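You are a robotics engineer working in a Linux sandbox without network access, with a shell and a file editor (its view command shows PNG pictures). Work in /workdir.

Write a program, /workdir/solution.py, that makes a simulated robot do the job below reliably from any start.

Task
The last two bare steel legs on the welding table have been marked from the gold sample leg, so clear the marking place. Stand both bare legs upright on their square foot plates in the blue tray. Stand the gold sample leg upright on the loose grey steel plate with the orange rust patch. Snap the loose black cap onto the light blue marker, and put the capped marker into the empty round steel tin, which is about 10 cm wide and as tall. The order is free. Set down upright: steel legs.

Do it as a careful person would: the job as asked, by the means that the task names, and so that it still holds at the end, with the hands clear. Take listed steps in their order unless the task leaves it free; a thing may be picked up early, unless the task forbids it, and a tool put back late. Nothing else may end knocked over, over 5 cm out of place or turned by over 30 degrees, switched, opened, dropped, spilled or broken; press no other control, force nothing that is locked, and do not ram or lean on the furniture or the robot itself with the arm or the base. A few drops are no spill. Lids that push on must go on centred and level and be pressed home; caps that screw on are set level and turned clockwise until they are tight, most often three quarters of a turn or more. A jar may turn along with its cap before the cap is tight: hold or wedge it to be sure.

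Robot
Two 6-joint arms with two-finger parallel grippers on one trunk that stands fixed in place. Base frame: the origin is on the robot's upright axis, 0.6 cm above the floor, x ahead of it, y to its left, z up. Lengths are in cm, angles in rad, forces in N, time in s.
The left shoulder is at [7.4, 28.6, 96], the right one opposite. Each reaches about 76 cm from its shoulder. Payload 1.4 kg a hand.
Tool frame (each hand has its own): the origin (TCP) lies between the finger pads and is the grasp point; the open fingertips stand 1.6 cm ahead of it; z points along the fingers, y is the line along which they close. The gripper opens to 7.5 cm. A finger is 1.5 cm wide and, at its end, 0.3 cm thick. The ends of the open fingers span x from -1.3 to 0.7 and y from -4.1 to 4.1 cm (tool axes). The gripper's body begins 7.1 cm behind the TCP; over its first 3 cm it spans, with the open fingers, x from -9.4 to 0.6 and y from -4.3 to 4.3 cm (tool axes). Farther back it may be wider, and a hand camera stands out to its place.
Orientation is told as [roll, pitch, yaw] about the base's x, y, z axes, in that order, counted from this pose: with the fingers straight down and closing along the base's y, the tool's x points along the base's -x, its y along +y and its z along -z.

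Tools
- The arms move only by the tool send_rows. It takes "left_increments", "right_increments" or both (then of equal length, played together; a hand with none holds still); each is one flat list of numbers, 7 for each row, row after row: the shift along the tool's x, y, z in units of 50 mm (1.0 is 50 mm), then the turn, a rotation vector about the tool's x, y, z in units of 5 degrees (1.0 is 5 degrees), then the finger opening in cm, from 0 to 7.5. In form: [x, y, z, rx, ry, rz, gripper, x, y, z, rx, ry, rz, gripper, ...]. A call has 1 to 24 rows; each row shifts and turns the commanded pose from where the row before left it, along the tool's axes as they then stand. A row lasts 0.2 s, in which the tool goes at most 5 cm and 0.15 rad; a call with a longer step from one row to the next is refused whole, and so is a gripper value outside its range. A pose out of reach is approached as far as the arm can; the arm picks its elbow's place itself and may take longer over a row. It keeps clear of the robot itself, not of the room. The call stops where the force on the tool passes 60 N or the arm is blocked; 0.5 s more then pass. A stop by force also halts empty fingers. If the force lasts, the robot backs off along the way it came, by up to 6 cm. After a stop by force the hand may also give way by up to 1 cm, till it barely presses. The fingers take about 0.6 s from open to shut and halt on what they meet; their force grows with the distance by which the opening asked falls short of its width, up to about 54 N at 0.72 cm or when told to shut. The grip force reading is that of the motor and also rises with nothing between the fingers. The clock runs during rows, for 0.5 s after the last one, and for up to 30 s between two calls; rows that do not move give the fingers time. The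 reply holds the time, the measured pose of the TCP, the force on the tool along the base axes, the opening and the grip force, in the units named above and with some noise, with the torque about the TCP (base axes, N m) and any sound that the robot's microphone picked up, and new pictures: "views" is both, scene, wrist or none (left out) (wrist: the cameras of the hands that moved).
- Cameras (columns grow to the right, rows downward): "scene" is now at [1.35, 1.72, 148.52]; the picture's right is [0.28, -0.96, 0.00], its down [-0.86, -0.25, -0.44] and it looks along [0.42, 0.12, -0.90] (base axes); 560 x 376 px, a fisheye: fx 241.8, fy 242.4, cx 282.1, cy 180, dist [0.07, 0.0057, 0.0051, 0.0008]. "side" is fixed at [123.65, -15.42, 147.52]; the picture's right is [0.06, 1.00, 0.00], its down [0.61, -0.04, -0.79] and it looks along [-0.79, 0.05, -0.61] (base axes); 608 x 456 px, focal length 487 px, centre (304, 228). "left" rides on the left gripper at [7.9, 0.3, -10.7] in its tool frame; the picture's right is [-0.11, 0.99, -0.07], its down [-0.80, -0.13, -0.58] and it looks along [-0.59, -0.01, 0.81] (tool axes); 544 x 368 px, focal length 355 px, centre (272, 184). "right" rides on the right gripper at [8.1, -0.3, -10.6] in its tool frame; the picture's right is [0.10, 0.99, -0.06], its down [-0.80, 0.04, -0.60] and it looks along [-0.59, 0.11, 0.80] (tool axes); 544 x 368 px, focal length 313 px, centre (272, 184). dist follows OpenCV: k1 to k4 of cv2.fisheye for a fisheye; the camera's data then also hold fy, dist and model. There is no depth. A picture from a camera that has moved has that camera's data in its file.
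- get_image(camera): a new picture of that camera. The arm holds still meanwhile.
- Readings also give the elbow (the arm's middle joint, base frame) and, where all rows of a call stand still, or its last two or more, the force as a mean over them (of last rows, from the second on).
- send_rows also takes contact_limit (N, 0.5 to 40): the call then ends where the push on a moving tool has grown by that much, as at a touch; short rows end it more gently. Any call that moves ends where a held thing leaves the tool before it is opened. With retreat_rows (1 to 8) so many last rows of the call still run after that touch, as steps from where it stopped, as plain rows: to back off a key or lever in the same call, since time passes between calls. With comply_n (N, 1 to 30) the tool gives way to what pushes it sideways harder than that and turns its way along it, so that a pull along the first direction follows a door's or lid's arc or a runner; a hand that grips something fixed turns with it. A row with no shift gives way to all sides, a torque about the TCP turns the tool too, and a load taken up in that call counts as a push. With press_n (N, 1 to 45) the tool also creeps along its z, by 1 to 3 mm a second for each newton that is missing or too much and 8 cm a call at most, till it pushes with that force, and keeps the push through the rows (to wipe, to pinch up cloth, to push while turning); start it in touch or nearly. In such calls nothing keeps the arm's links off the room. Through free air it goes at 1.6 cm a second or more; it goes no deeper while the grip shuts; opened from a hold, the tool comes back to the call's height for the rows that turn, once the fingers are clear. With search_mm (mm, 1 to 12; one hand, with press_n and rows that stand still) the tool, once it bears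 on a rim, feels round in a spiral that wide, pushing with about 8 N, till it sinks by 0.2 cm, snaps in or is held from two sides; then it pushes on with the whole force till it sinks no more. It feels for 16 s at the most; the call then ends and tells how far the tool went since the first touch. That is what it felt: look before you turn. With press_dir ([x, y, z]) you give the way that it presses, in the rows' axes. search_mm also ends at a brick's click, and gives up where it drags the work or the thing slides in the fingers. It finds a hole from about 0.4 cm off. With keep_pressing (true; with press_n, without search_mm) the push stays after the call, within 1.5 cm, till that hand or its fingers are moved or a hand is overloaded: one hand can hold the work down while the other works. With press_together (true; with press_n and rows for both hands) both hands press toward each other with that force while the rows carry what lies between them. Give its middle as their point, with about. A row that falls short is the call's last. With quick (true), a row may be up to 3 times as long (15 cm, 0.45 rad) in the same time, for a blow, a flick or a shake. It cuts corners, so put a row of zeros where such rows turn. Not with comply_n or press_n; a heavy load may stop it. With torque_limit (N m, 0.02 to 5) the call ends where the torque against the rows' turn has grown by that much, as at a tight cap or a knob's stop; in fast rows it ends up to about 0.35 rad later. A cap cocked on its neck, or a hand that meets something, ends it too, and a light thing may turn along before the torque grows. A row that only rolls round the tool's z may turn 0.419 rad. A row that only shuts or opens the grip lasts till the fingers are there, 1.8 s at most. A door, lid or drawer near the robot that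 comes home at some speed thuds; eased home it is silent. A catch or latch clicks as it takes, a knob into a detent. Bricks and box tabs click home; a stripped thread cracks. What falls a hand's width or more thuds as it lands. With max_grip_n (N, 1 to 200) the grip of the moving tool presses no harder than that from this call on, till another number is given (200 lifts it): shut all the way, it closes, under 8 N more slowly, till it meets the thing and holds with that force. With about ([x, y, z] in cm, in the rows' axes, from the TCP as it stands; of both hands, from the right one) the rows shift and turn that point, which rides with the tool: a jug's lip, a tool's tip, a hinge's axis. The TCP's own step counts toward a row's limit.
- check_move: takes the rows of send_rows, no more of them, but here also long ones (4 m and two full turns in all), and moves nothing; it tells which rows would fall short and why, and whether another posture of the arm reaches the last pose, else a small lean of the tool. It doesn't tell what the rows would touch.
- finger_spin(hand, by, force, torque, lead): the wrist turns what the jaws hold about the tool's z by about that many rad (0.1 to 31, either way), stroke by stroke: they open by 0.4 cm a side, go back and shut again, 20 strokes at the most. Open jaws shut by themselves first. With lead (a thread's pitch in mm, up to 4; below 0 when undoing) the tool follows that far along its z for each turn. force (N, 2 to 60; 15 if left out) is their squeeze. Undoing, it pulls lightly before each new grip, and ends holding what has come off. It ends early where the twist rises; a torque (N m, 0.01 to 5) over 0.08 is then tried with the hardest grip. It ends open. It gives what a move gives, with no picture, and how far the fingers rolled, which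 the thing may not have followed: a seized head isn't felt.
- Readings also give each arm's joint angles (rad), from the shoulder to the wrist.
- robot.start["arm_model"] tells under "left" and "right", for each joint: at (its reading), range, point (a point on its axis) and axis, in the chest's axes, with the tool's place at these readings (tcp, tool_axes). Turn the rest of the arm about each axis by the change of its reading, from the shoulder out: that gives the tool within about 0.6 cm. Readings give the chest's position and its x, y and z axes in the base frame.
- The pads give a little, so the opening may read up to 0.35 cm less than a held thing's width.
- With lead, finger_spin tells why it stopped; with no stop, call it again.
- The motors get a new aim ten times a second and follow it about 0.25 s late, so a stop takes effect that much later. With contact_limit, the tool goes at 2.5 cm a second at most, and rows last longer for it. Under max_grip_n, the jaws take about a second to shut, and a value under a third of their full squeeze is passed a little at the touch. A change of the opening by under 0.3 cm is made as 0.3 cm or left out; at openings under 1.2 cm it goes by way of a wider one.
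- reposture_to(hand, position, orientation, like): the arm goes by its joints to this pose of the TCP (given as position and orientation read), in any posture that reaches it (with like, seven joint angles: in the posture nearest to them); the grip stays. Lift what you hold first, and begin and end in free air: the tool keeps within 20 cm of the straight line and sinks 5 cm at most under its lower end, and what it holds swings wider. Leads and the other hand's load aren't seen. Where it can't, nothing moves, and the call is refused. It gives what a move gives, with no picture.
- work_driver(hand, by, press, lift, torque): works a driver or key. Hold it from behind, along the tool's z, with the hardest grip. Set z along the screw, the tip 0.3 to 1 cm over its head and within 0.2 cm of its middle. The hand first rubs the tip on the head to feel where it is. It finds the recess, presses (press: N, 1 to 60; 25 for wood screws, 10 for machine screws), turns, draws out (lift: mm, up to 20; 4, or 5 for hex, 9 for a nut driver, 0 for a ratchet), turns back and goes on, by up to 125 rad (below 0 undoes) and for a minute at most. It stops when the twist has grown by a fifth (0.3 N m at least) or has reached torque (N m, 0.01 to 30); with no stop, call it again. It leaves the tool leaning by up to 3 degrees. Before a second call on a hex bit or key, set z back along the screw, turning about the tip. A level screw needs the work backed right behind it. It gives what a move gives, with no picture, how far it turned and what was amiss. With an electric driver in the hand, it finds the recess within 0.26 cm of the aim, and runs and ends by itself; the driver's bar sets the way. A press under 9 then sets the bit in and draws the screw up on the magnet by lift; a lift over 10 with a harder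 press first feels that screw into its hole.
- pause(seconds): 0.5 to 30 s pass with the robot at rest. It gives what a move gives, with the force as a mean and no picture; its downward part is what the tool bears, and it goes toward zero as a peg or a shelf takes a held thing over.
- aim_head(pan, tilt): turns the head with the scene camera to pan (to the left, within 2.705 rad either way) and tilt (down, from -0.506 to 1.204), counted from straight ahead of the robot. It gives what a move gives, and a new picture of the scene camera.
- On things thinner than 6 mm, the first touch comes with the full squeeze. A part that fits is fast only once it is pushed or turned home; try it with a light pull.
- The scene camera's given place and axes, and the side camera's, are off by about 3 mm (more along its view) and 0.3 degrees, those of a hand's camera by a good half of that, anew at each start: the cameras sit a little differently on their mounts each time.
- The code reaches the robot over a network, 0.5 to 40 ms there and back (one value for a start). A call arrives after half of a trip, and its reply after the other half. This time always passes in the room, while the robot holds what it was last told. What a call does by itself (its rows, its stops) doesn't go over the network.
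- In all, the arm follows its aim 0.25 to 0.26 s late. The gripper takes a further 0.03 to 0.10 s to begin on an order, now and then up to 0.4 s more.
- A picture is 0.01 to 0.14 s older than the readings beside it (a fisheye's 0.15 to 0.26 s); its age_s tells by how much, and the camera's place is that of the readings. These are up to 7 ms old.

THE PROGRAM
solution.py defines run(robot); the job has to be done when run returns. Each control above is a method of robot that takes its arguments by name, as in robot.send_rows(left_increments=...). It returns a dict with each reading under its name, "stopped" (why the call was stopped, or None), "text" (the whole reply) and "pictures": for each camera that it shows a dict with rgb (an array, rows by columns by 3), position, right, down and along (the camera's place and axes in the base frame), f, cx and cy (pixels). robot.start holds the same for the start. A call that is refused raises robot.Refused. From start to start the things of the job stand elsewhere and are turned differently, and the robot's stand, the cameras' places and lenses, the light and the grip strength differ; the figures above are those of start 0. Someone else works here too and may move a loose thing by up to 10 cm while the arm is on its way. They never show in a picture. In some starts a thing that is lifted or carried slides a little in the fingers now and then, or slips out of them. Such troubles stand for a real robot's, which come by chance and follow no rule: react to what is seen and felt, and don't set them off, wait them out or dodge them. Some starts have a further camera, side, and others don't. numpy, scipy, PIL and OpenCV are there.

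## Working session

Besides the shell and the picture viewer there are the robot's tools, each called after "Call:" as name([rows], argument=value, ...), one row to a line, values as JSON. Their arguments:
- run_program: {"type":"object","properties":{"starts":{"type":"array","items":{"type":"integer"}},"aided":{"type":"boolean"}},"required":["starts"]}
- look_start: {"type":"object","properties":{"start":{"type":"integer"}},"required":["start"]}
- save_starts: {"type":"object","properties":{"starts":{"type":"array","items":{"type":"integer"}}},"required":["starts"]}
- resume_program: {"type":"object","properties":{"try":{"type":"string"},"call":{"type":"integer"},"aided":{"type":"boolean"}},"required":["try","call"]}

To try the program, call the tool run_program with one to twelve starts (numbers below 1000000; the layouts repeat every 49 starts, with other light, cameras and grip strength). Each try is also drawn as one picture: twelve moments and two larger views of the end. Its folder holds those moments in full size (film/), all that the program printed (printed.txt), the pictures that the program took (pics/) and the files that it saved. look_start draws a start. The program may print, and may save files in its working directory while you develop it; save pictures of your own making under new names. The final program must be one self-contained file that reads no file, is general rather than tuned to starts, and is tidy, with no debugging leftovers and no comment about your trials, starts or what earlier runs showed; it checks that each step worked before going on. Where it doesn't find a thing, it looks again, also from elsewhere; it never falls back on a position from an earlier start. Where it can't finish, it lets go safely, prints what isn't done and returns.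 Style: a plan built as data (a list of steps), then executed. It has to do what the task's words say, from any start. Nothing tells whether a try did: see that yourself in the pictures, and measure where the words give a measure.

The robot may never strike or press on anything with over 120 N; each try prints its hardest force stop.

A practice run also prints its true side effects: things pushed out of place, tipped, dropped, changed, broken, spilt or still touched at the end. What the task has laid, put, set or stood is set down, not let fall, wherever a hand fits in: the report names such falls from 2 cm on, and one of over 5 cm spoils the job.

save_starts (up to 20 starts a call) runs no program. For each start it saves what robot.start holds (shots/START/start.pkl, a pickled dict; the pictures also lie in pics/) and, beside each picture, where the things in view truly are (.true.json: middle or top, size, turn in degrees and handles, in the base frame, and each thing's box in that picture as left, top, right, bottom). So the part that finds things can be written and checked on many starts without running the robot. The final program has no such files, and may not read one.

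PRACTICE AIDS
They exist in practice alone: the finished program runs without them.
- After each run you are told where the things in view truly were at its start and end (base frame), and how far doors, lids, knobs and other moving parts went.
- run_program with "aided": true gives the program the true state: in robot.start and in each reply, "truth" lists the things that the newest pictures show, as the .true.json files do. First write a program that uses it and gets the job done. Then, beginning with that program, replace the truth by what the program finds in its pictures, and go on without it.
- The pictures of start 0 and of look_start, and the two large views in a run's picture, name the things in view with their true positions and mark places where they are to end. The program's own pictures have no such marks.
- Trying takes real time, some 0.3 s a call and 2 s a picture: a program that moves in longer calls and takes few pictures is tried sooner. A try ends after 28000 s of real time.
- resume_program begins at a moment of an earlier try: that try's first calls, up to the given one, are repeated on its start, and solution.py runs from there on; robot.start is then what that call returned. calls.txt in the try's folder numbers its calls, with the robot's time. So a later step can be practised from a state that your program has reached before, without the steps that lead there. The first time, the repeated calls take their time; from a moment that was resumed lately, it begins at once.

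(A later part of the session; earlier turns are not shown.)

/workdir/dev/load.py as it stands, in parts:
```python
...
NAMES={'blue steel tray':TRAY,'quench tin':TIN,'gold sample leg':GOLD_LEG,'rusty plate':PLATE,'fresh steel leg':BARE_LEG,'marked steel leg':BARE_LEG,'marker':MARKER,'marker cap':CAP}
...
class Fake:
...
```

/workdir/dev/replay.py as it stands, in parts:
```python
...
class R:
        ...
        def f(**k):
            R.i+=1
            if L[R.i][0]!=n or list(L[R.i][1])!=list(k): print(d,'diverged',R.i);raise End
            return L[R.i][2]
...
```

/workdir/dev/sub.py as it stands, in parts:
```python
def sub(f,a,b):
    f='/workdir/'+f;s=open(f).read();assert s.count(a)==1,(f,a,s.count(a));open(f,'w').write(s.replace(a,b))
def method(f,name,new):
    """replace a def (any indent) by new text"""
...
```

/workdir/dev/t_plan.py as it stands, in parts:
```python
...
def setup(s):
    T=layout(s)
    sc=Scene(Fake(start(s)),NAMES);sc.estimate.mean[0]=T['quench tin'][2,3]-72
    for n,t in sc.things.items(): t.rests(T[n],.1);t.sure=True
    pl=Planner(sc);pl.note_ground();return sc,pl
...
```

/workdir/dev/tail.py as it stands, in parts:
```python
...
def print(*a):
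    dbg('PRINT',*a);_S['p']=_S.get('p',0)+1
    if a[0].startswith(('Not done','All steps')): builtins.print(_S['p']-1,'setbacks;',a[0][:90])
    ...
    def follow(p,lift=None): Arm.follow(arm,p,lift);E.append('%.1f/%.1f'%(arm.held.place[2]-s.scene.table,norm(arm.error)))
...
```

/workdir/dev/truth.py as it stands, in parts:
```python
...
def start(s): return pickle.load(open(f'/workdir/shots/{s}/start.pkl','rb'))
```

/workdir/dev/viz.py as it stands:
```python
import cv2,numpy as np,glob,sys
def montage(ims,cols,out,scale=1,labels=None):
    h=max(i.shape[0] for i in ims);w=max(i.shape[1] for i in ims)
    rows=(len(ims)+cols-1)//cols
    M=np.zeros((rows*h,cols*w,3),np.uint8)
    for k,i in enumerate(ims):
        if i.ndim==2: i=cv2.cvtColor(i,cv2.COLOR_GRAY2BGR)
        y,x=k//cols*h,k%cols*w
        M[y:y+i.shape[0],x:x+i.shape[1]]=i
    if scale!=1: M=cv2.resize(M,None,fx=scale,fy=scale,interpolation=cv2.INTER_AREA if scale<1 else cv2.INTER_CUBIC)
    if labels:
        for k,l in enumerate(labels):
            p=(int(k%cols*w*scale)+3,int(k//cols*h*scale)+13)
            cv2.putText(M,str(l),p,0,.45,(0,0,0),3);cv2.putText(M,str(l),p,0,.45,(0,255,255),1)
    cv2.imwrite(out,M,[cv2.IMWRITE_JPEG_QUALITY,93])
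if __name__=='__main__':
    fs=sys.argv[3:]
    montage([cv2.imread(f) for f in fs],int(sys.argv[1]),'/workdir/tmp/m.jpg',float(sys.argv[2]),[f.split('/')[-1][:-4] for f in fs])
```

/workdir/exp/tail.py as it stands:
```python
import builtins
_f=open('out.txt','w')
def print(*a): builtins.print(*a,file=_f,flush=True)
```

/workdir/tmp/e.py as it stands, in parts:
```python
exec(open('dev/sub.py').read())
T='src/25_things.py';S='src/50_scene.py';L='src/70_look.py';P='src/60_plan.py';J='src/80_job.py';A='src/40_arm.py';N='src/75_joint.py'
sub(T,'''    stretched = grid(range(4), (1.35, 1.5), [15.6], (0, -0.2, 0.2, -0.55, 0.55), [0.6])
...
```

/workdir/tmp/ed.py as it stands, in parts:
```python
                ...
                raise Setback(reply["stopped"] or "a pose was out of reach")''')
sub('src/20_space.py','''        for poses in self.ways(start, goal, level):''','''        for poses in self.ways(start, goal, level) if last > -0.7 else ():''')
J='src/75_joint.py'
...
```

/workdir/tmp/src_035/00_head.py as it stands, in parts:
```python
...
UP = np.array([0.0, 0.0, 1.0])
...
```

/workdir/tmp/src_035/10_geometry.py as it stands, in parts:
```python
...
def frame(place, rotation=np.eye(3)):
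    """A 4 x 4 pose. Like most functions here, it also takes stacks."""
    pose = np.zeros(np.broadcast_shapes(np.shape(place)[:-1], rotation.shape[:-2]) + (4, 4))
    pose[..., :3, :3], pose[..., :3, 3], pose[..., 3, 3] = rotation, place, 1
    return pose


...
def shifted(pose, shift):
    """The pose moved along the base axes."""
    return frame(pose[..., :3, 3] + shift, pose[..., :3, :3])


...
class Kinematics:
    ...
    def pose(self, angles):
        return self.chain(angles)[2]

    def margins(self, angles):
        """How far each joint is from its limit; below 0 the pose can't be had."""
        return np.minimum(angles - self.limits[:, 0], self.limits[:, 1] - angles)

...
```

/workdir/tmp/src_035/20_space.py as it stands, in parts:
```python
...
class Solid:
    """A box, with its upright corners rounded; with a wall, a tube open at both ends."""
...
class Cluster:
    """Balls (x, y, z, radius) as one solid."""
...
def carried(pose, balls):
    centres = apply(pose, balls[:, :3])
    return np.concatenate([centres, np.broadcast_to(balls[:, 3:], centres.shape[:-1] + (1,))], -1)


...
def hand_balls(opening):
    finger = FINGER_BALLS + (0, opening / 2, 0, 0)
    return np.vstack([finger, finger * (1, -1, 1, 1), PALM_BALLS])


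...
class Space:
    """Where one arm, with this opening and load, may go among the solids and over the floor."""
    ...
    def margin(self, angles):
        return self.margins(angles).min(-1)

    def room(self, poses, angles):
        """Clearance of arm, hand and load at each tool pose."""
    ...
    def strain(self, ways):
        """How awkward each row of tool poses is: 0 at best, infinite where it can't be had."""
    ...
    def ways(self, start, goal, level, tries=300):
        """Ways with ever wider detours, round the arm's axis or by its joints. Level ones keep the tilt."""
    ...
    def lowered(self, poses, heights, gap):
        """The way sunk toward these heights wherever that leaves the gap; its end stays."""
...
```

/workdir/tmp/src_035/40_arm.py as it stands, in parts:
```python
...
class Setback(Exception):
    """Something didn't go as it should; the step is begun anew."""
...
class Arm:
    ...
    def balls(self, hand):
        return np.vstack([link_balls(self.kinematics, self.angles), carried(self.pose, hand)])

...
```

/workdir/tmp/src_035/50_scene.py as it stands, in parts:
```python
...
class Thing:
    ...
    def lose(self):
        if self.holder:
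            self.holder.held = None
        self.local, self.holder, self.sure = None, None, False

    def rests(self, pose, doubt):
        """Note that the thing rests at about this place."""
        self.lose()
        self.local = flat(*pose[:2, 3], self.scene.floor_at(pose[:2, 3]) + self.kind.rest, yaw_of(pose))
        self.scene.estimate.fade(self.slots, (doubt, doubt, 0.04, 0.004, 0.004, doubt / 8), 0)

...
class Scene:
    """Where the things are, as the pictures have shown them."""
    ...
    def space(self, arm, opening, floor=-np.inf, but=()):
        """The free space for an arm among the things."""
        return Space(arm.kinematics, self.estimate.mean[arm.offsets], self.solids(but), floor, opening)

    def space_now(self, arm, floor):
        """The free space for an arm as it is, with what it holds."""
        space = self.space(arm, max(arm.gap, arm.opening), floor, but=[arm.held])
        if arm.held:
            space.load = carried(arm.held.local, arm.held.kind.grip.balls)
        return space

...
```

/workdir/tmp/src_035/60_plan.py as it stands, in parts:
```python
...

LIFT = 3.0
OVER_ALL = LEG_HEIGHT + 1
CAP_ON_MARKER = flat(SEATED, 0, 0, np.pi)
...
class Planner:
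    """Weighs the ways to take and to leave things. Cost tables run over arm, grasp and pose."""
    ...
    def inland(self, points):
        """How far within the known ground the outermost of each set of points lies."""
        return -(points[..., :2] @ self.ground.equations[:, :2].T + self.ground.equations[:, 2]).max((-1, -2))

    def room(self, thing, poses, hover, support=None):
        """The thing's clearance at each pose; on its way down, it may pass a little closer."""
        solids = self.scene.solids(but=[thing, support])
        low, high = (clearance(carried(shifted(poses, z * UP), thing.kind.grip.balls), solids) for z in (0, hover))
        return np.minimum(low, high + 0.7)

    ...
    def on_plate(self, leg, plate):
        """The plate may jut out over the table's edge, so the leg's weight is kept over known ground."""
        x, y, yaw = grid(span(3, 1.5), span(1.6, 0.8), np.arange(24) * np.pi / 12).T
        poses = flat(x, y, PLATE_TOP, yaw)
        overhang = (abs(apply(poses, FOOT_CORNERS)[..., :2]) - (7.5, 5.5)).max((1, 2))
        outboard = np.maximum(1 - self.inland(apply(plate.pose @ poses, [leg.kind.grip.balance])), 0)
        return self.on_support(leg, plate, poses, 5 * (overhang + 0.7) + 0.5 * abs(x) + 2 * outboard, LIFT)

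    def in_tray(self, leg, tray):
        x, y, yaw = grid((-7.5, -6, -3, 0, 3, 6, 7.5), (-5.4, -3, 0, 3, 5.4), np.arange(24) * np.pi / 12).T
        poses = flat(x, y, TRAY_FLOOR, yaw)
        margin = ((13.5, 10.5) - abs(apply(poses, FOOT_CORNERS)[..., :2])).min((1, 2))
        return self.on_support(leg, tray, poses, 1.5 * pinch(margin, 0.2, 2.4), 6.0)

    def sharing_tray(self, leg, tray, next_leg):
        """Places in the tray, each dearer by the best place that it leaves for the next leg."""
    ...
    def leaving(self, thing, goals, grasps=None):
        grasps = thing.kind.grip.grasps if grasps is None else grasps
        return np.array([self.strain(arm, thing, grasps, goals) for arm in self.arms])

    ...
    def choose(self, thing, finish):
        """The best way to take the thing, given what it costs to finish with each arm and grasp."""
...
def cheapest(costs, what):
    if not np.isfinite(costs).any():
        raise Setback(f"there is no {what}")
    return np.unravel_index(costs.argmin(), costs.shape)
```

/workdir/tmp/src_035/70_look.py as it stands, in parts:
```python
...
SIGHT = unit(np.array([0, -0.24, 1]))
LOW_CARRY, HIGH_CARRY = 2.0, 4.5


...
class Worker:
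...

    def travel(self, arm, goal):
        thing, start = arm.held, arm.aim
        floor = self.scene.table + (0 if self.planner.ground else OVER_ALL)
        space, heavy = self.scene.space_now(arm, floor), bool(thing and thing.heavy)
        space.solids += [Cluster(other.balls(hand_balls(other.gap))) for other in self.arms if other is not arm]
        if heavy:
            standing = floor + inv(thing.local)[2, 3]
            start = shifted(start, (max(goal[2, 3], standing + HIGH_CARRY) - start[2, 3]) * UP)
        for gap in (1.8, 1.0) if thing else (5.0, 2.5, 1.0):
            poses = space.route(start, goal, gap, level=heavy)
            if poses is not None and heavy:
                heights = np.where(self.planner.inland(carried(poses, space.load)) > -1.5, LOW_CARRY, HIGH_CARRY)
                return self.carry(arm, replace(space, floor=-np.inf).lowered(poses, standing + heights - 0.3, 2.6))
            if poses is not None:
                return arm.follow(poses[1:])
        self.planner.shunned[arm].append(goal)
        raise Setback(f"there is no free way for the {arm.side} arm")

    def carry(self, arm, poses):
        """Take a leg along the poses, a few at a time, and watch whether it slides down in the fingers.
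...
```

View /workdir/tmp/m.jpg

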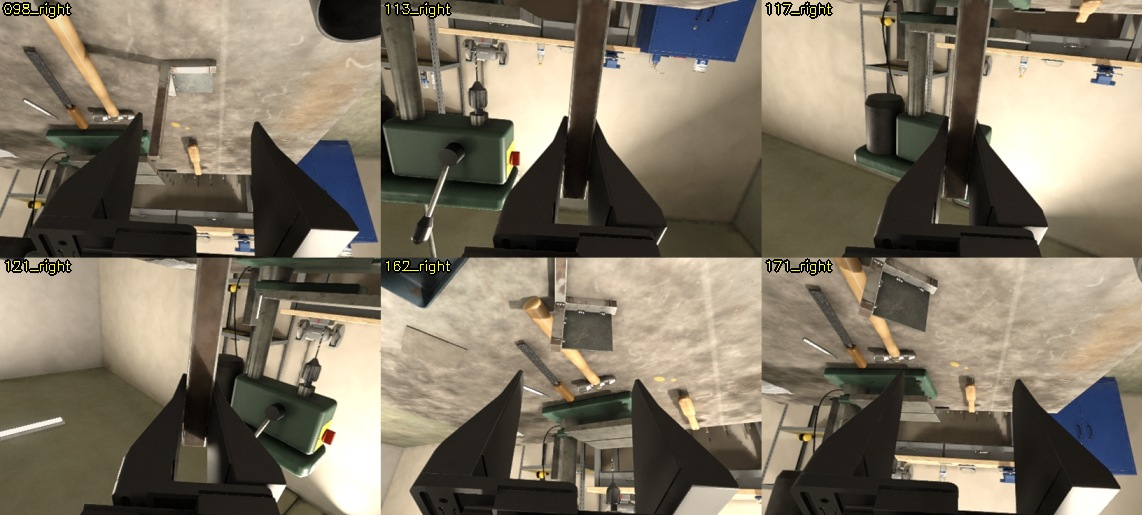

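```bash
cd /workdir && ls dev; cat dev/replay.py; cat build.sh; ls runs/034_start404; python3 - <<'E'
import json,numpy as np,glob
def ray(n,u,v,z):
    j=json.load(open(f'runs/036_start433/pics/{n}.json'))
    d=np.array(j['along'])+np.array(j['right'])*(u-j['cx'])/j['f']+np.array(j['down'])*(v-j['cy'])/j['f']
    p=np.array(j['position']); return (p+d*(z-p[2])/d[2]).round(1)
print('mallet head',ray('162_right',(537-381)/.7,(309-258)/.7,73.4))
print('foot corner on table',ray('162_right',(560-381)/.7,(350-258)/.7,80),ray('162_right',(615-381)/.7,(303-258)/.7,72))
print(sorted(f.split('/')[-1] for f in glob.glob('runs/036_start433/pics/*scene.png'))[:24])
E
```

```text
c.sh
cal.py
cal2.py
geo.py
held_data.py
lint.py
load.py
moves.py
o.sh
replay.py
stat.py
sub.py
t_block.py
t_cap.py
t_cap2.py
t_check.py
t_false.py
t_false2.py
t_find.py
t_fric.py
t_fric2.py
t_hfind.py
t_lineup.py
t_merit.py
t_park.py
t_path.py
t_plan.py
t_seek.py
t_slide.py
t_slide2.py
t_spot.py
t_stack.py
t_stat.py
t_tin.py
tail.py
truth.py
viz.py
x_chk.py
x_follow.py
x_hold.py
x_two.py
x_wag.py
zoom.py
import sys,pickle,copy,numpy as np,cv2
cv2.setNumThreads(1)
d=sys.argv[1];L=pickle.load(open(d+'/log.pkl','rb'))
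exec(open(d+'/solution.py').read().split('# ================================================================ development only')[0])
class End(BaseException): pass
class R:
    class Refused(Exception): pass
    start=L[0][2];i=0
    def __getattr__(s,n):
        def f(**k):
            R.i+=1
            if L[R.i][0]!=n or list(L[R.i][1])!=list(k): print(d,'diverged',R.i);raise End
            return L[R.i][2]
        return f
def lu(s):
    sc=s.scene
    pickle.dump(dict(d=d,i=R.i,mean=sc.estimate.mean,cov=sc.estimate.covariance,things={n:(t.local,t.holder and t.holder.side,t.last_seen,t.sure) for n,t in sc.things.items()},seen={n:a.seen_from for n,a in sc.arms.items()}),open('/workdir/tmp/lu/%s.pkl'%d.split('/')[-1],'wb'))
    print(d,'ok',R.i);raise End
Joint.line_up=lu
try: run(R())
except End: pass
#!/bin/sh
cd /workdir; cat src/*.py > solution.py; [ "$1" = final ] || cat dev/tail.py $@ >> solution.py; python3 -m py_compile solution.py
calls.txt
film
film.png
log.pkl
out.txt
pics
printed.txt
solution.py
v006_scene.jpg
v007_scene.jpg
v010_left.jpg
v016_right.jpg
v023_left.jpg
v025_left.jpg
v027_left.jpg
v029_left.jpg
v032_left.jpg
v034_left.jpg
v037_left.jpg
v039_left.jpg
v042_left.jpg
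v044_left.jpg
v046_left.jpg
v048_left.jpg
v050_left.jpg
v078_left.jpg
v079_scene.jpg
v091_left.jpg
v093_left.jpg
v095_left.jpg
v097_left.jpg
v099_left.jpg
v101_left.jpg
v103_left.jpg
v131_left.jpg
v143_left.jpg
v145_left.jpg
v147_left.jpg
v149_left.jpg
v151_left.jpg
v153_left.jpg
v155_left.jpg
v173_right.jpg
v191_scene.jpg
v192_right.jpg
v195_scene.jpg
v196_right.jpg
v198_scene.jpg
v199_right.jpg
v201_scene.jpg
v202_right.jpg
v231_right.jpg
v237_left.jpg
v238_scene.jpg
v252_left.jpg
v254_left.jpg
v256_left.jpg
v258_left.jpg
v261_left.jpg
v268_right.jpg
v269_scene.jpg
v272_right.jpg
v274_right.jpg
v281_left.jpg
v283_left.jpg
v312_left.jpg
v313_scene.jpg
v323_left.jpg
v326_left.jpg
v328_left.jpg
v331_left.jpg
v333_left.jpg
v335_left.jpg
v337_left.jpg
v339_left.jpg
v341_left.jpg
v343_left.jpg
v345_left.jpg
mallet head [ 72.8 -26.8  73.4]
foot corner on table [ 73.4 -22.8  80. ] [ 70.  -15.2  72. ]
['000_scene.png', '007_scene.png', '008_scene.png', '016_scene.png', '017_scene.png', '077_scene.png', '1013_scene.png', '1029_scene.png', '1052_scene.png', '1134_scene.png', '1153_scene.png', '138_scene.png', '152_scene.png', '228_scene.png', '242_scene.png', '317_scene.png', '334_scene.png', '342_scene.png', '407_scene.png', '420_scene.png', '579_scene.png', '584_scene.png', '589_scene.png', '594_scene.png']
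```

```bash
cd /workdir && sed -n 1,38p src/25_things.py; sed -n '/^class Grip/,/^ROUGH/p' src/25_things.py; grep -n "def space" -A16 src/50_scene.py
```

```text
# ---------------------------------------------------------------- the things of the job
# An upright thing's origin is the middle of its underside. A leg's post stands on its
# (-x, -y) corner. Marker and cap have theirs mid-axis, with x toward the tip or the mouth.

def pieces(*chains, length=1.6):
    """The polylines cut into pieces (n, 2, 3) of about this length."""
    found = []
    for chain in chains:
        for a, b in zip(chain, chain[1:]):
            points = np.linspace(a, b, max(1, round(norm(np.subtract(b, a)) / length)) + 1)
            found += zip(points, points[1:])
    return np.array(found)


def rectangle(x, y, z, corner):
    return [[(sign * x, corner - y, z), (sign * x, y - corner, z)] for sign in (-1, 1)] + \
           [[(corner - x, sign * y, z), (x - corner, sign * y, z)] for sign in (-1, 1)]


def unhidden(edges, solids, eye):
    middles = edges.mean(1)
    return edges[~np.any([solid.hides(middles, eye) for solid in solids], 0)]


POST = np.array([-4.0, -4.0, 0.0])
LEG_HEIGHT = 17.8
POST_MARKS = LEG_HEIGHT - 0.8 * np.arange(5)  # short pieces at the top, which is all that a level hand sees
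LEG_SOLIDS = [block((-4.8, -4.8, 0), (-3.2, -3.2, LEG_HEIGHT)), block((-4.8, -4.8, 0), (4.8, -3.2, 1.8)),
              block((-4.8, -4.8, 0), (-3.2, 4.8, 1.8)), block((-4.8, -4.8, 0), (4.2, 4.2, 0.2))]
LEG_HALF_EDGES = pieces(
    [*grid([-3.2], [-4.8], POST_MARKS), (-3.2, -4.8, 1.8), (4.8, -4.8, 1.8), (4.8, -3.2, 1.8), (-3.2, -3.2, 1.8)],
    [(-4.8, -4.8, 17.8), (-3.2, -4.8, 17.8), (-3.2, -3.2, 17.8)],
    [(-4.8, -4.8, 0.1), (4.8, -4.8, 0.1), (4.8, -4.8, 1.8)],
    [(-3.2, -3.2, 0.2), (4.8, -3.2, 0.2), (4.8, -3.2, 1.8)], [(4.2, -3.2, 0.1), (4.2, 4.2, 0.1)])
LEG_EDGES = np.vstack([LEG_HALF_EDGES, LEG_HALF_EDGES[..., [1, 0, 2]], pieces(
    [*grid([-4.8], [-4.8], POST_MARKS), (-4.8, -4.8, 0)], [*grid([-3.2], [-3.2], POST_MARKS), (-3.2, -3.2, 1.8)])])
class Grip:
    """How a thing is handled: tool poses in its frame with the cost of each, balls that cover it,
    and its bulk, balls that fill the room it takes up."""
    grasps: np.ndarray
    costs: np.ndarray
    opening: float
    balls: np.ndarray
    bulk: np.ndarray
    weight: float = 0.0
    balance: tuple = (0, 0, 0)


def leg_grip():
    """By the post: square to a face, or at full stretch also askew or with the fingertips."""
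    plain = grid(range(4), np.arange(-0.3, 1.55, 0.15), (13.8, 15.6), [0], [0])
    stretched = [grid(range(4), [tilt], [15.6], (0, -0.2, 0.2, -0.55, 0.55), [short])
                 for tilt, short in ((1.4, 0.6), (1.58, 0.6), (1.58, 1.0), (1.58, 1.4))]
    face, tilt, height, skew, short = np.vstack([plain, *stretched]).T
    grasps = hand_pose(POST + np.outer(height, UP), face * np.pi / 2 + skew, tilt) @ frame(np.outer(-short, UP))
    post, sheet = beads((-4, -4, 3, 1.1), (-4, -4, 16.8, 1.1), 8), (-1.6, 0.3, 2.2, 4.1)
    balls = np.vstack([post, grid(span(4, 2), [-4], [1], [1]), grid([-4], sheet, [1], [1]),
                       grid(sheet, sheet, [0.2], [0.25])])
    bulk = np.vstack([post, grid(span(4, 0.8), span(4, 0.8), [1], [1])])
    return Grip(grasps, 0.7 * abs(tilt - 0.3) + 0.6 * (height > 14) + 6 * short + 12 * abs(skew),
                7.0, balls, bulk, 7.5, (-2.4, -2.4, 4.5))


ROUGH = 2.0  # the least cost of a grasp that leaves the thing's pose in doubt
176:    def space(self, arm, opening, floor=-np.inf, but=()):
177-        """The free space for an arm among the things."""
178-        return Space(arm.kinematics, self.estimate.mean[arm.offsets], self.solids(but), floor, opening)
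179-
180:    def space_now(self, arm, floor):
181-        """The free space for an arm as it is, with what it holds."""
182-        space = self.space(arm, max(arm.gap, arm.opening), floor, but=[arm.held])
183-        if arm.held:
184-            space.load = carried(arm.held.local, arm.held.kind.grip.balls)
185-        return space
186-
187-    def felt_table(self, arm):
188-        """Take in that this arm's fingertips rest on the table."""
189-        _, tilt, lean = hand_turns(arm.pose)
190-        angles, drop = arm.angles, fingertip_drop(tilt) + abs(lean) * arm.gap / 2
191-        arm.age()
192-        self.estimate.impose(
193-            lambda state: arm.pose_at(angles, state)[..., 2, 3:] - drop - TABLE_GUESS - state[..., self.height], 0.15)
194-
195-    def camera_pose(self, view, state):
196-        pose = view.told_pose @ nudge(state[..., self.mounts[view.camera]])
```

```bash
cd /workdir && cat dev/t_plan.py; cat dev/load.py; cat dev/sub.py; ls shots | wc -l; sed -n 1,30p dev/truth.py; grep -n "def solids" -A8 src/50_scene.py; grep -n "def slide_of" -A18 src/50_scene.py
```

```text
exec(open('/workdir/dev/load.py').read())
from multiprocessing import Pool
def layout(s):
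    f='/workdir/tmp/lay%d.pkl'%s
    if os.path.exists(f): return pickle.load(open(f,'rb'))
    T={t['name']:tpose(t) for t in truth(s).values() if t['name'] in NAMES}
    for r in runs('0*'):
        if int(r.split('start')[-1].split('_')[0])%49==s and os.path.exists(r+'/log.pkl') and len(T)<8:
            for n,k,x in log(r):
                for t in x.get('truth') or []:
                    if t['name'] in NAMES: T.setdefault(t['name'],tpose(t))
    pickle.dump(T,open(f,'wb'));return T
def setup(s):
    T=layout(s)
    sc=Scene(Fake(start(s)),NAMES);sc.estimate.mean[0]=T['quench tin'][2,3]-72
    for n,t in sc.things.items(): t.rests(T[n],.1);t.sure=True
    pl=Planner(sc);pl.note_ground();return sc,pl
def one(s):
    sc,pl=setup(s);o='%2d'%s;t0=time.time()
    tray,tin,gold,plate,fresh,marked,marker,cap=sc.things.values()
    def do(c,G):
        k=pl.strain(c.arm,c.thing,c.grasp[None],G)[0];i,=cheapest(k,'place');c.thing.rests(G.poses[i],.1);return k[i]
    def move(t,G):
        o=''
        for i in range(3):
            c=pl.choose(t,pl.leaving(t,G).min(-1,initial=np.inf))
            if c.cost==np.inf: return o+' FAIL'
            o+=' %s%.1f'%(c.arm.side[0],c.cost);do(c,c.stop or G)
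            if not c.stop: return o
        return o+' LOOP'
    def pair():
        o=''
        for i in range(5):
            W=[list(map(pl.choose,(marker,cap),t)) for t in pl.capping(marker,cap)]
            w=min(W,key=lambda w:sum(c.cost for c in w))
            if sum(c.cost for c in w)==np.inf: return o+' FAIL %s'%np.array([c.cost for w in W for c in w])
            R=[c for c in w if c.stop]
            if not R: break
            do(R[0],R[0].stop);o+=' %s:%s%.1f'%(R[0].thing.name[-3:],R[0].arm.side[0],R[0].cost)
        for c in w: c.thing.held_by(c.arm,c.grasp);o+=' %s%.1f t%.1f'%(c.arm.side[0],c.cost,hand_turns(c.grasp)[1])
        a,b=pl.meeting(marker,cap);o+=' %s'%(a@marker.local)[:3,3].round()+' F%d'%min(MOST_GIVE/abs(t.holder.kinematics.torques(t.holder.kinematics.angles(p),t.local[:3,3],(p@t.local)[:3,0])/STIFFNESS).max() for t,p in ((marker,a),(cap,b)))
        g={marker.holder:inv(marker.local),cap.holder:CAP_ON_MARKER@inv(cap.local)};cap.lose();marker.kind=CAPPED_MARKER;G=pl.in_tin(tin)
        k=min(g,key=lambda a:pl.strain(a,marker,g[a][None],G).min());marker.held_by(k,g[k])
        return o+' tin'+move(marker,G)
    for f in (lambda:move(fresh,pl.sharing_tray(fresh,tray,marked)),lambda:move(marked,pl.in_tray(marked,tray)),pair,lambda:(marker.lose(),cap.lose(),move(gold,pl.on_plate(gold,plate)))[2]):
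        try: o+=' |'+f()
        except Setback as e: o+=' | FAIL '+str(e)[12:]
    return o+' %ds'%(time.time()-t0)
if __name__=='__main__':
    for o in Pool(2).imap(one,[int(a) for a in sys.argv[1:]] or range(49)): print(o,flush=True)
import glob,sys,pickle,time,json,os
sys.path.insert(0,'/workdir/dev')
for _f in sorted(glob.glob('/workdir/src/*.py')): exec(compile(open(_f).read(),_f,'exec'))
from viz import montage
from truth import truth,start
np.set_printoptions(precision=2,suppress=True,linewidth=200)
def jac(K,a):
    M=K.pose(a);o=[]
    for i in range(6):
        b=a.copy();b[i]+=1e-4;N=K.pose(b)
        o.append(np.r_[(N-M)[:3,3]/100,turn_vector(N[:3,:3]@M[:3,:3].T)]/1e-4)
    return np.array(o).T
def runs(pat): return sorted(glob.glob(f'/workdir/runs/{pat}'),key=lambda f:(f.split('/')[-1][:3],int(f.split('start')[-1].split('_')[0])))
def log(r): return pickle.load(open(r+'/log.pkl','rb'))
def bgr(x): return np.ascontiguousarray(np.clip(x,0,255).astype(np.uint8)[...,::-1])
NAMES={'blue steel tray':TRAY,'quench tin':TIN,'gold sample leg':GOLD_LEG,'rusty plate':PLATE,'fresh steel leg':BARE_LEG,'marked steel leg':BARE_LEG,'marker':MARKER,'marker cap':CAP}
def tpose(t):
    n=t['name'];y=np.radians(t['yaw'])
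    if 'top' in t: return flat(*np.subtract(t['top'],[0,0,.27]),y)
    if 'marker' in n: return flat(*t['centre'],y+np.pi/2)
    return flat(*np.subtract(t['centre'],[0,0,t['size'][2]/2]),y)
class Fake:
    def __init__(s,st): s.reading=dict(st)
    def call(s,n,**k): return s.reading
def perr(A,B,kind): return norm((A-B)[:2,3]),abs(np.degrees(wrap(yaw_of(A)-yaw_of(B),kind.period)))*(kind.period>1)
def overlay(sc,v,rgb,things,S=1,cols=None):
    im=bgr(rgb);im[v.free<.5]=im[v.free<.5]//2+np.uint8([40,0,40]);im=cv2.resize(im,None,fx=S,fy=S,interpolation=cv2.INTER_CUBIC)
    for t in things:
        e=sc.edges(v,t,sc.estimate.mean)[0]
        for q in v.pixels(apply(sc.relative(v,t,sc.estimate.mean),e)):
            q=q*.7+q.mean(0)*.3
            if abs(q).max()<2000: cv2.line(im,*[tuple(x) for x in np.round(((q+.5)*S-.5)*16).astype(int)],cols[t] if cols else (0,255,0),1,cv2.LINE_AA,4)
    return im
def sub(f,a,b):
    f='/workdir/'+f;s=open(f).read();assert s.count(a)==1,(f,a,s.count(a));open(f,'w').write(s.replace(a,b))
def method(f,name,new):
    """replace a def (any indent) by new text"""
    import re
    f='/workdir/'+f;L=open(f).read().split('\n')
    idx=[i for i,l in enumerate(L) if re.match(r'\s*(def|class) %s\b'%name,l)];assert len(idx)==1,(name,idx)
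    i=idx[0];ind=len(L[i])-len(L[i].lstrip());j=i+1
    while j<len(L) and (not L[j].strip() or len(L[j])-len(L[j].lstrip())>ind): j+=1
    while not L[j-1].strip(): j-=1
    if not new.strip(): j+=1
    open(f,'w').write('\n'.join(L[:i]+(new.strip('\n').split('\n') if new.strip() else [])+L[j:]))
52
import json,glob,pickle
def truth(s):
    T={}
    for f in glob.glob(f'/workdir/shots/{s}/pics/*.true.json'):
        for t in json.load(open(f))['things']:
            n=t['name']+(' top' if 'top' in t else '')
            T[n]=t
    return T
def start(s): return pickle.load(open(f'/workdir/shots/{s}/start.pkl','rb'))
51:    def solids(self):
52-        pose = self.pose
53-        return [solid.at(pose) for solid in self.kind.solids]
54-
55-    def pose_in(self, state):
56-        if self.holder:
57-            parent = self.holder.pose_at(self.holder.angles, state)
58-        else:
59-            parent = frame((TABLE_GUESS + state[..., self.scene.height]) * UP)
--
153:    def solids(self, but=()):
154-        return TRUNK + [solid for thing in self.things.values() if thing.known and thing not in but
155-                        for solid in thing.solids]
156-
157-    def supports_at(self, place):
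158-        foot = np.array([*place[:2], self.table + 0.1])
159-        return [thing for thing in self.resting() if thing.kind.floor and thing.solids[-1].distance(foot) < 0.2]
160-
161-    def floor_at(self, place):
241:    def slide_of(self, leg):
242-        """How much lower than thought a leg hangs in the fingers, as a new picture shows."""
243-        end = self.view(leg.holder.side).post_end(inv(leg.holder.camera) @ leg.local)
244-        return min(LEG_HEIGHT - end, leg.spare)
245-
246-    def edges(self, view, thing, state):
247-        """The thing's edges that nothing else hides, and how many its whole outline has."""
248-        to_thing = inv(thing.pose_in(state))
249-        eye = (to_thing @ self.camera_pose(view, state))[:3, 3]
250-        outline = thing.kind.outline(eye)
251-        return unhidden(outline, [solid.at(to_thing) for solid in self.solids(but=[thing])], eye), len(outline)
252-
253-    def align(self, view, things, state):
254-        """The likely state in which these things' outlines lie best on the picture's edges."""
255-        parts, directions = [], []
256-        for thing in things:
257-            edges, relative = self.edges(view, thing, state)[0], self.relative(view, thing, state)
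258-            edges = edges[(abs(view.pixels(apply(relative, edges.mean(1))) - view.centre) < view.centre + 30).all(1)]
259-            if len(edges):
```

```bash
cd /workdir && export OPENBLAS_NUM_THREADS=1 && cat > dev/t_carry.py <<'E'
_n=__name__;__name__='x';exec(open('/workdir/dev/t_plan.py').read());__name__=_n
def cases(s):
    """(space, start, goal, standing, planner) for each carry of a leg"""
    sc,pl=setup(s);out=[]
    tray,tin,gold,plate,fresh,marked,marker,cap=sc.things.values()
    def move(t,G):
        for i in range(3):
            c=pl.choose(t,pl.leaving(t,G).min(-1,initial=np.inf));g=c.stop or G
            k=pl.strain(c.arm,t,c.grasp[None],g)[0];j,=cheapest(k,'place')
            a=shifted(t.pose@c.grasp,2*UP);b=shifted(g.poses[j]@c.grasp,g.hover*UP)
            sp=sc.space(c.arm,1.6,sc.table,but=[t]);sp.load=carried(inv(c.grasp),t.kind.grip.balls)
            out.append((t.name[:5],sp,a,b,sc.table+c.grasp[2,3],pl.ground.equations))
            t.rests(g.poses[j],.1)
            if not c.stop: return
    move(marked,pl.sharing_tray(marked,tray,fresh));move(fresh,pl.in_tray(fresh,tray));marker.lose();cap.lose();move(gold,pl.on_plate(gold,plate))
    return out
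def dump(s):
    try: C=cases(s)
    except Setback as e: return []
    return [(s,n,sp.kinematics.base[1]>0,sp.offsets,[(x.pose,x.half,x.corner,x.wall) for x in sp.solids],sp.floor,sp.load,a,b,st,eq) for n,sp,a,b,st,eq in C]
if __name__=='__main__':
    dump.__module__='__main__'
    pickle.dump(sum(Pool(2).map(dump,range(49)),[]),open('/workdir/tmp/carries.pkl','wb'))
E
time python3 dev/t_carry.py
cat > dev/t_carry2.py <<'E'
exec(open('/workdir/dev/load.py').read())
from multiprocessing import Pool
from itertools import islice
C=pickle.load(open('/workdir/tmp/carries.pkl','rb'))
def feasible(sp,start,goal,gap,ways):
    ends=np.array([start,goal])
    slack=np.minimum(0.03,sp.margins(sp.kinematics.angles(ends)).min(0)-0.02)
    first,last=sp.room(ends,sp.kinematics.angles(ends))
    for poses in ways:
        angles=sp.kinematics.angles(poses)
        if (sp.margins(angles)<slack).any() or abs(np.diff(angles,axis=0)).max()>0.35: continue
        growth=0.07*gap*np.arange(len(poses))
        if (sp.room(poses,angles)>=np.minimum(gap,np.minimum(first+growth,last+growth[::-1])-0.4)).all(): yield poses
def one(c):
    s,n,left,off,sol,floor,load,a,b,st,eq=c
    sc=Scene(Fake(start(s)),NAMES)
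    sp=Space(sc.arms['left' if left else 'right'].kinematics,off,[Solid(*x) for x in sol],floor,1.6,load)
    inl=lambda p:-(carried(p,load)[...,:2]@eq[:,:2].T+eq[:,2]).max((-1,-2))
    H=lambda p:np.where(inl(p)>-1.5,2,4.5)
    low=lambda p:replace(sp,floor=-np.inf).lowered(p,st+H(p)-.3,2.6)
    stat=lambda p:(len(p),(inl(p)<-1.5).sum(),(inl(p)<-5).sum(),(p[:,2,3]-st>3).sum(),(p[:,2,3]-st>5).sum(),-inl(p).min(),sp.room(p,sp.kinematics.angles(p)).min())
    a=shifted(a,(max(b[2,3],st+4.5)-a[2,3])*UP)
    old=next(feasible(sp,a,b,1.8,sp.ways(a,b,True)),None)
    if old is None: return None
    t=time.time()
    risk=lambda p:(1+np.maximum(-1.5-inl(p),0)/2).sum()
    cand=[low(p) for p in islice(feasible(sp,a,b,1.8,sorted(sp.ways(a,b,True),key=risk)),15)]
    new=min(cand,key=lambda p:risk(p)+np.maximum(p[:,2,3]-st-2.3,0).sum()*.7)
    return s,n,stat(low(old)),stat(new),time.time()-t
if __name__=='__main__':
    R=Pool(2).map(one,C);print(len(R),sum(r is None for r in R));R=[r for r in R if r]
    for n in ('marke','fresh','gold '):
        Q=[r for r in R if r[1]==n];print(n,len(Q),np.mean([r[2] for r in Q],0),np.mean([r[3] for r in Q],0),max(r[4] for r in Q))
    for r in sorted(R,key=lambda r:-r[2][5])[:14]: print(r[0],r[1],np.array(r[2]),np.array(r[3]))
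E
time python3 dev/t_carry2.py
```

```text
175 0
marke 53 [18.42  5.51  0.21 15.3   9.58  2.19  2.01] [18.47  1.32  0.   12.79  9.49  1.73  1.92] 0.7813327312469482
fresh 50 [17.48  0.96  0.36 14.68 11.42  0.7   1.94] [17.02  0.38  0.   13.52 11.08  0.34  1.94] 1.352910041809082
gold  72 [19.58  2.74  0.    9.96  0.96  1.68  1.66] [19.68  1.19  0.    8.11  0.94  1.58  1.64] 1.5181920528411865
38 fresh [53.   22.   18.   53.   22.   19.3   2.61] [33.    1.    0.   30.   21.    1.78  2.16]
11 marke [21.   15.    5.   21.    9.    5.5   2.25] [24.    1.    0.   14.   11.    1.93  1.7 ]
43 marke [24.   19.    6.   24.    9.    5.45  2.25] [28.    3.    0.   15.   10.    1.86  1.76]
33 gold  [17.   14.    0.   14.    0.    4.56  1.73] [16.    9.    0.    9.    0.    3.56  1.72]
40 gold  [30.   25.    0.   30.    0.    4.41  2.08] [30.   14.    0.   30.   10.    4.12  1.83]
27 marke [26.   22.    0.   25.   10.    4.28  2.25] [26.    1.    0.   16.   11.    1.67  1.68]
36 gold  [35.    5.    0.   24.   13.    4.25  1.75] [33.    4.    0.   24.    3.    2.45  1.66]
7 marke [31.   19.    0.   31.   14.    4.24  2.25] [32.    1.    0.   23.   11.    1.76  2.6 ]
45 gold  [22.   14.    0.   14.    0.    3.98  1.67] [28.    3.    0.    9.    0.    1.91  1.81]
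41 marke [23.   15.    0.   23.   10.    3.77  2.25] [23.    2.    0.   14.   10.    1.79  1.86]
40 marke [19.   13.    0.   18.   10.    3.43  2.25] [19.    1.    0.   14.   12.    1.69  1.99]
23 marke [18.   12.    0.   18.   10.    3.34  2.25] [18.    1.    0.   14.   11.    1.79  1.88]
27 gold  [22.   20.    0.   20.    0.    3.25  0.34] [22.    2.    0.    7.    0.    1.79  0.34]
39 marke [22.   12.    0.   22.   12.    3.13  2.25] [22.   12.    0.   22.   11.    3.19  2.31]
real	2m38.550s
user	4m27.933s
sys	0m14.276s

real	1m10.076s
user	2m16.646s
sys	0m0.256s
```

```bash
cd /workdir && export OPENBLAS_NUM_THREADS=1 && grep -n "route(\|LOW_CARRY\|HIGH_CARRY" src/*.py dev/tail.py; python3 - <<'E'
exec(open('dev/sub.py').read())
method('src/20_space.py','route','''
    def routes(self, start, goal, gap, level=False):
        """The ways that keep this gap, as tool poses; short ones come first."""
        ends = np.array([start, goal])
        slack = np.minimum(0.03, self.margins(self.kinematics.angles(ends)).min(0) - 0.02)
        first, last = self.room(ends, self.kinematics.angles(ends))
        for poses in self.ways(start, goal, level) if last > -0.7 else ():
            angles = self.kinematics.angles(poses)
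            if (self.margins(angles) < slack).any() or abs(np.diff(angles, axis=0)).max() > 0.35:
                continue
            growth = 0.07 * gap * np.arange(len(poses))
            needed = np.minimum(gap, np.minimum(first + growth, last + growth[::-1]) - 0.4)
            if (self.room(poses, angles) >= needed).all():
                yield poses
''')
sub('src/70_look.py','LOW_CARRY, HIGH_CARRY = 2.0, 4.5\n','')
sub('src/60_plan.py','LIFT = 3.0\n','LIFT, LOW_CARRY, HIGH_CARRY = 3.0, 2.0, 4.5\n')
sub('src/60_plan.py','''    def room(self, thing, poses, hover, support=None):''','''    def low_routes(self, space, leg, goal, gap):
        """Ways to carry a leg, best first: short, low, well clear of things and over known ground.
        Beyond that ground there may be clutter, so the leg goes higher there."""
        def outboard(poses):
            return np.maximum(-1.5 - self.inland(carried(poses, space.load)), 0)

        def risk(poses):
            room = floorless.room(poses, space.kinematics.angles(poses))
            heights = poses[:, 2, 3] - standing
            return sum(2 + outboard(poses) + 1.4 * np.maximum(heights - LOW_CARRY, 0) + 2 * np.maximum(4 - room, 0))

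        start, standing = leg.holder.aim, space.floor + inv(leg.local)[2, 3]
        start = shifted(start, (max(goal[2, 3], standing + HIGH_CARRY) - start[2, 3]) * UP)
        floorless = replace(space, floor=-np.inf)
        routes = sorted(space.routes(start, goal, gap, level=True), key=lambda poses: sum(2 + outboard(poses)))
        return sorted((floorless.lowered(poses, standing + np.where(outboard(poses), HIGH_CARRY, LOW_CARRY) - 0.3, 2.6)
                       for poses in routes[:25]), key=risk)

    def room(self, thing, poses, hover, support=None):''')
method('src/70_look.py','travel','''
    def travel(self, arm, goal):
        space = self.scene.space_now(arm, self.scene.table + (0 if self.planner.ground else OVER_ALL))
        space.solids += [Cluster(other.balls(hand_balls(other.gap))) for other in self.arms if other is not arm]
        heavy = arm.held and arm.held.heavy
        for gap in (1.8, 1.0) if arm.held else (5.0, 2.5, 1.0):
            routes = self.planner.low_routes(space, arm.held, goal, gap) if heavy else space.routes(arm.aim, goal, gap)
            for poses in routes:
                return self.carry(arm, poses) if heavy else arm.follow(poses[1:])
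        self.planner.shunned[arm].append(goal)
        raise Setback(f"there is no free way for the {arm.side} arm")
''')
E
cat > dev/t_carry3.py <<'E'
exec(open('/workdir/dev/load.py').read())
from multiprocessing import Pool
from types import SimpleNamespace as N
C=pickle.load(open('/workdir/tmp/carries.pkl','rb'))
def one(c):
    s,n,left,off,sol,floor,load,a,b,st,eq=c
    sc=Scene(Fake(start(s)),NAMES);pl=Planner(sc);pl.ground=N(equations=eq)
    sp=Space(sc.arms['left' if left else 'right'].kinematics,off,[Solid(*x) for x in sol],floor,1.6,load);fl=replace(sp,floor=-np.inf)
    inl=lambda p:pl.inland(carried(p,load))
    low=lambda p:fl.lowered(p,st+np.where(inl(p)>-1.5,2,4.5)-.3,2.6)
    def stat(p):
        A=sp.kinematics.angles(p);r=fl.room(p,A)
        return (len(p),(inl(p)<-1.5).sum(),(p[:,2,3]-st>3).sum(),(p[:,2,3]-st>5).sum(),(p[:,2,3]-st).max(),-inl(p).min(),r.min(),(r<3).sum(),sp.margin(A).min())
    t=time.time();new=pl.low_routes(sp,N(holder=N(aim=a),local=frame((floor-st)*UP)),b,1.8)[0];t=time.time()-t
    a=shifted(a,(max(b[2,3],st+4.5)-a[2,3])*UP)
    return s,n,stat(low(next(sp.routes(a,b,1.8,True)))),stat(new),t
if __name__=='__main__':
    R=Pool(2).map(one,C)
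    print('poses, off ground, >3, >5, max h, max out, min room, n room<3, margin')
    for n in ('marke','fresh','gold '):
        Q=[r for r in R if r[1]==n];print(n,len(Q),'\n ',np.mean([r[2] for r in Q],0),'\n ',np.mean([r[3] for r in Q],0),max(r[4] for r in Q))
    for k,sg in ((5,-1),(4,-1),(6,1),(8,1)):
        print(k)
        for r in sorted(R,key=lambda r:sg*r[3][k])[:4]: print(r[0],r[1],np.array(r[2]),np.array(r[3]))
E
time python3 dev/t_carry3.py; ./build.sh final; python3 dev/lint.py
```

```text
src/20_space.py:177:    def route(self, start, goal, gap, level=False):
src/70_look.py:6:LOW_CARRY, HIGH_CARRY = 2.0, 4.5
src/70_look.py:31:            start = shifted(start, (max(goal[2, 3], standing + HIGH_CARRY) - start[2, 3]) * UP)
src/70_look.py:33:            poses = space.route(start, goal, gap, level=heavy)
src/70_look.py:35:                heights = np.where(self.planner.inland(carried(poses, space.load)) > -1.5, LOW_CARRY, HIGH_CARRY)
src/70_look.py:255:        arm.move(shifted(arm.aim, (LOW_CARRY if grip.weight else LIFT) * UP), 0.7)
poses, off ground, >3, >5, max h, max out, min room, n room<3, margin
marke 53 
  [18.42  5.51 15.3   9.58  6.16  2.19  2.45  9.4   0.47] 
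  [18.55  1.36 12.79  9.45  6.55  1.74  2.69  8.87  0.47] 2.010892391204834
fresh 50 
  [17.48  0.96 14.68 11.42  6.33  0.7   2.25 11.88  0.47] 
  [17.02  0.42 13.64 10.92  6.72  0.37  2.44 10.92  0.47] 2.0763437747955322
gold  72 
  [19.58  2.74  9.96  0.96  4.39  1.68  2.8   6.82  0.45] 
  [19.67  1.75  7.96  0.46  4.34  1.77  2.96  5.46  0.46] 2.1627306938171387
5
43 gold  [39.    1.   34.   31.    7.12  1.81  2.09 33.    0.4 ] [34.   21.   23.    1.    5.53 15.4   2.42  2.    0.5 ]
40 gold  [30.   25.   30.    0.    4.6   4.41  2.08  8.    0.48] [30.   25.   30.    0.    4.6   4.41  2.08  8.    0.48]
39 marke [22.   12.   22.   12.    6.3   3.13  2.25 14.    0.46] [22.   12.   22.    9.    6.45  3.57  2.26 10.    0.46]
33 gold  [17.   14.   14.    0.    4.5   4.56  3.5   0.    0.32] [16.    9.    9.    0.    4.69  3.56  2.81  1.    0.32]
4
38 fresh [53.   22.   53.   22.    7.13 19.3   2.61 21.    0.44] [33.    1.   30.   21.    9.04  1.78  2.59 16.    0.44]
2 fresh [24.    1.   21.   18.    6.33  1.76  1.24 18.    0.47] [24.    1.   18.   14.    7.44  1.76  1.24 12.    0.47]
19 gold  [26.    1.   17.   12.    7.08  1.69  2.19 11.    0.53] [24.    1.   14.   11.    7.13  1.69  2.62  8.    0.53]
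48 fresh [17.    1.   14.   12.    6.3   1.63  2.25 11.    0.6 ] [16.    1.   14.   10.    7.12  1.63  2.64  9.    0.6 ]
6
41 gold  [15.    1.    8.    0.    4.5   1.69  0.18  6.    0.64] [15.    1.    9.    0.    4.5   1.69  0.18  7.    0.64]
27 gold  [22.   20.   20.    0.    4.5   3.25  0.34  2.    0.25] [22.    2.    7.    0.    4.5   1.79  0.34  5.    0.25]
43 gold  [34.    0.   25.    0.    3.82 -0.07  0.49 26.    0.58] [39.    0.    6.    0.    3.82 -0.07  0.39  6.    0.58]
14 gold  [24.    1.    7.    0.    4.5   1.78  1.08  5.    0.45] [24.    1.    8.    0.    4.5   1.78  1.08  6.    0.45]
8
31 gold  [24.    1.    8.    0.    4.5   1.9   2.63  6.    0.14] [24.    1.    7.    0.    4.5   1.9   2.68  6.    0.14]
28 gold  [10.    1.    1.    0.    4.5   1.77  6.    0.    0.15] [10.    1.    1.    0.    4.5   1.77  6.    0.    0.15]
5 fresh [18.    0.   12.   11.    6.3  -0.89  2.25 10.    0.19] [18.    0.   12.   11.    6.3  -0.89  2.25 10.    0.19]
33 marke [21.   10.   21.    9.    6.3   2.4   2.25  8.    0.22] [20.    1.   12.   10.    6.55  1.86  2.43  8.    0.22]
unused def run
blank runs [] trailing 0
real	2m42.221s
user	5m19.375s
sys	0m0.220s
```

```bash
cd /workdir && export OPENBLAS_NUM_THREADS=1 && python3 - <<'E'
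exec(open('dev/sub.py').read())
method('src/60_plan.py','low_routes','''
    def low_routes(self, space, leg, goal, gap):
        """Ways to carry a leg, best first: short, low, well clear of things and over known ground.
        Beyond that ground there may be clutter, so the leg goes higher there."""
        start, standing = leg.holder.aim, space.floor + inv(leg.local)[2, 3]
        start = shifted(start, (max(goal[2, 3], standing + HIGH_CARRY) - start[2, 3]) * UP)
        floorless = replace(space, floor=-np.inf)

        def outboard(poses):
            return np.maximum(-1.5 - self.inland(carried(poses, space.load)), 0)

        def straying(poses):
            return sum(1 + (1 + outboard(poses)) ** 2)

        def risk(poses):
            raised = np.maximum(poses[:, 2, 3] - standing - LOW_CARRY, 0)
            cramped = np.maximum(4 - floorless.room(poses, space.kinematics.angles(poses)), 0)
            return straying(poses) + 1.5 * sum(raised + cramped)

        routes = sorted(space.routes(start, goal, gap, level=True), key=straying)[:25]
        return sorted((floorless.lowered(poses, standing + np.where(outboard(poses), HIGH_CARRY, LOW_CARRY) - 0.3, 2.6)
                       for poses in routes), key=risk)
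''')
E
python3 dev/t_carry3.py | head -20; ./build.sh final; python3 dev/lint.py; awk 'length>120' solution.py
```

```text
poses, off ground, >3, >5, max h, max out, min room, n room<3, margin
marke 53 
  [18.42  5.51 15.3   9.58  6.16  2.19  2.45  9.4   0.47] 
  [18.53  1.25 12.81  9.43  6.45  1.71  2.63  9.02  0.47] 2.0136594772338867
fresh 50 
  [17.48  0.96 14.68 11.42  6.33  0.7   2.25 11.88  0.47] 
  [17.02  0.42 13.52 10.9   6.62  0.37  2.4  11.04  0.47] 2.1320972442626953
gold  72 
  [19.58  2.74  9.96  0.96  4.39  1.68  2.8   6.82  0.45] 
  [19.76  1.31  8.18  1.    4.4   1.52  2.95  6.21  0.45] 1.9481773376464844
5
45 gold  [22.   14.   14.    0.    4.5   3.98  2.87  1.    0.52] [26.    7.    9.    0.    4.5   3.01  2.91  1.    0.52]
36 gold  [35.    5.   24.   13.    6.4   4.25  2.01 20.    0.38] [26.   10.   20.    8.    6.79  2.82  2.64  9.    0.43]
39 marke [22.   12.   22.   12.    6.3   3.13  2.25 14.    0.46] [22.   11.   22.   14.    6.51  2.73  1.97 14.    0.46]
40 gold  [30.   25.   30.    0.    4.6   4.41  2.08  8.    0.48] [32.   15.   32.    8.    6.89  2.53  2.62 20.    0.44]
4
38 fresh [53.   22.   53.   22.    7.13 19.3   2.61 21.    0.44] [33.    1.   30.   21.    9.04  1.78  2.59 16.    0.44]
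2 fresh [24.    1.   21.   18.    6.33  1.76  1.24 18.    0.47] [24.    1.   18.   14.    7.44  1.76  1.24 12.    0.47]
19 gold  [26.    1.   17.   12.    7.08  1.69  2.19 11.    0.53] [24.    1.   14.   11.    7.13  1.69  2.62  8.    0.53]
43 gold  [39.    1.   34.   31.    7.12  1.81  2.09 33.    0.4 ] [39.    1.   34.   31.    7.12  1.81  2.09 33.    0.4 ]
unused def run
blank runs [] trailing 0
```

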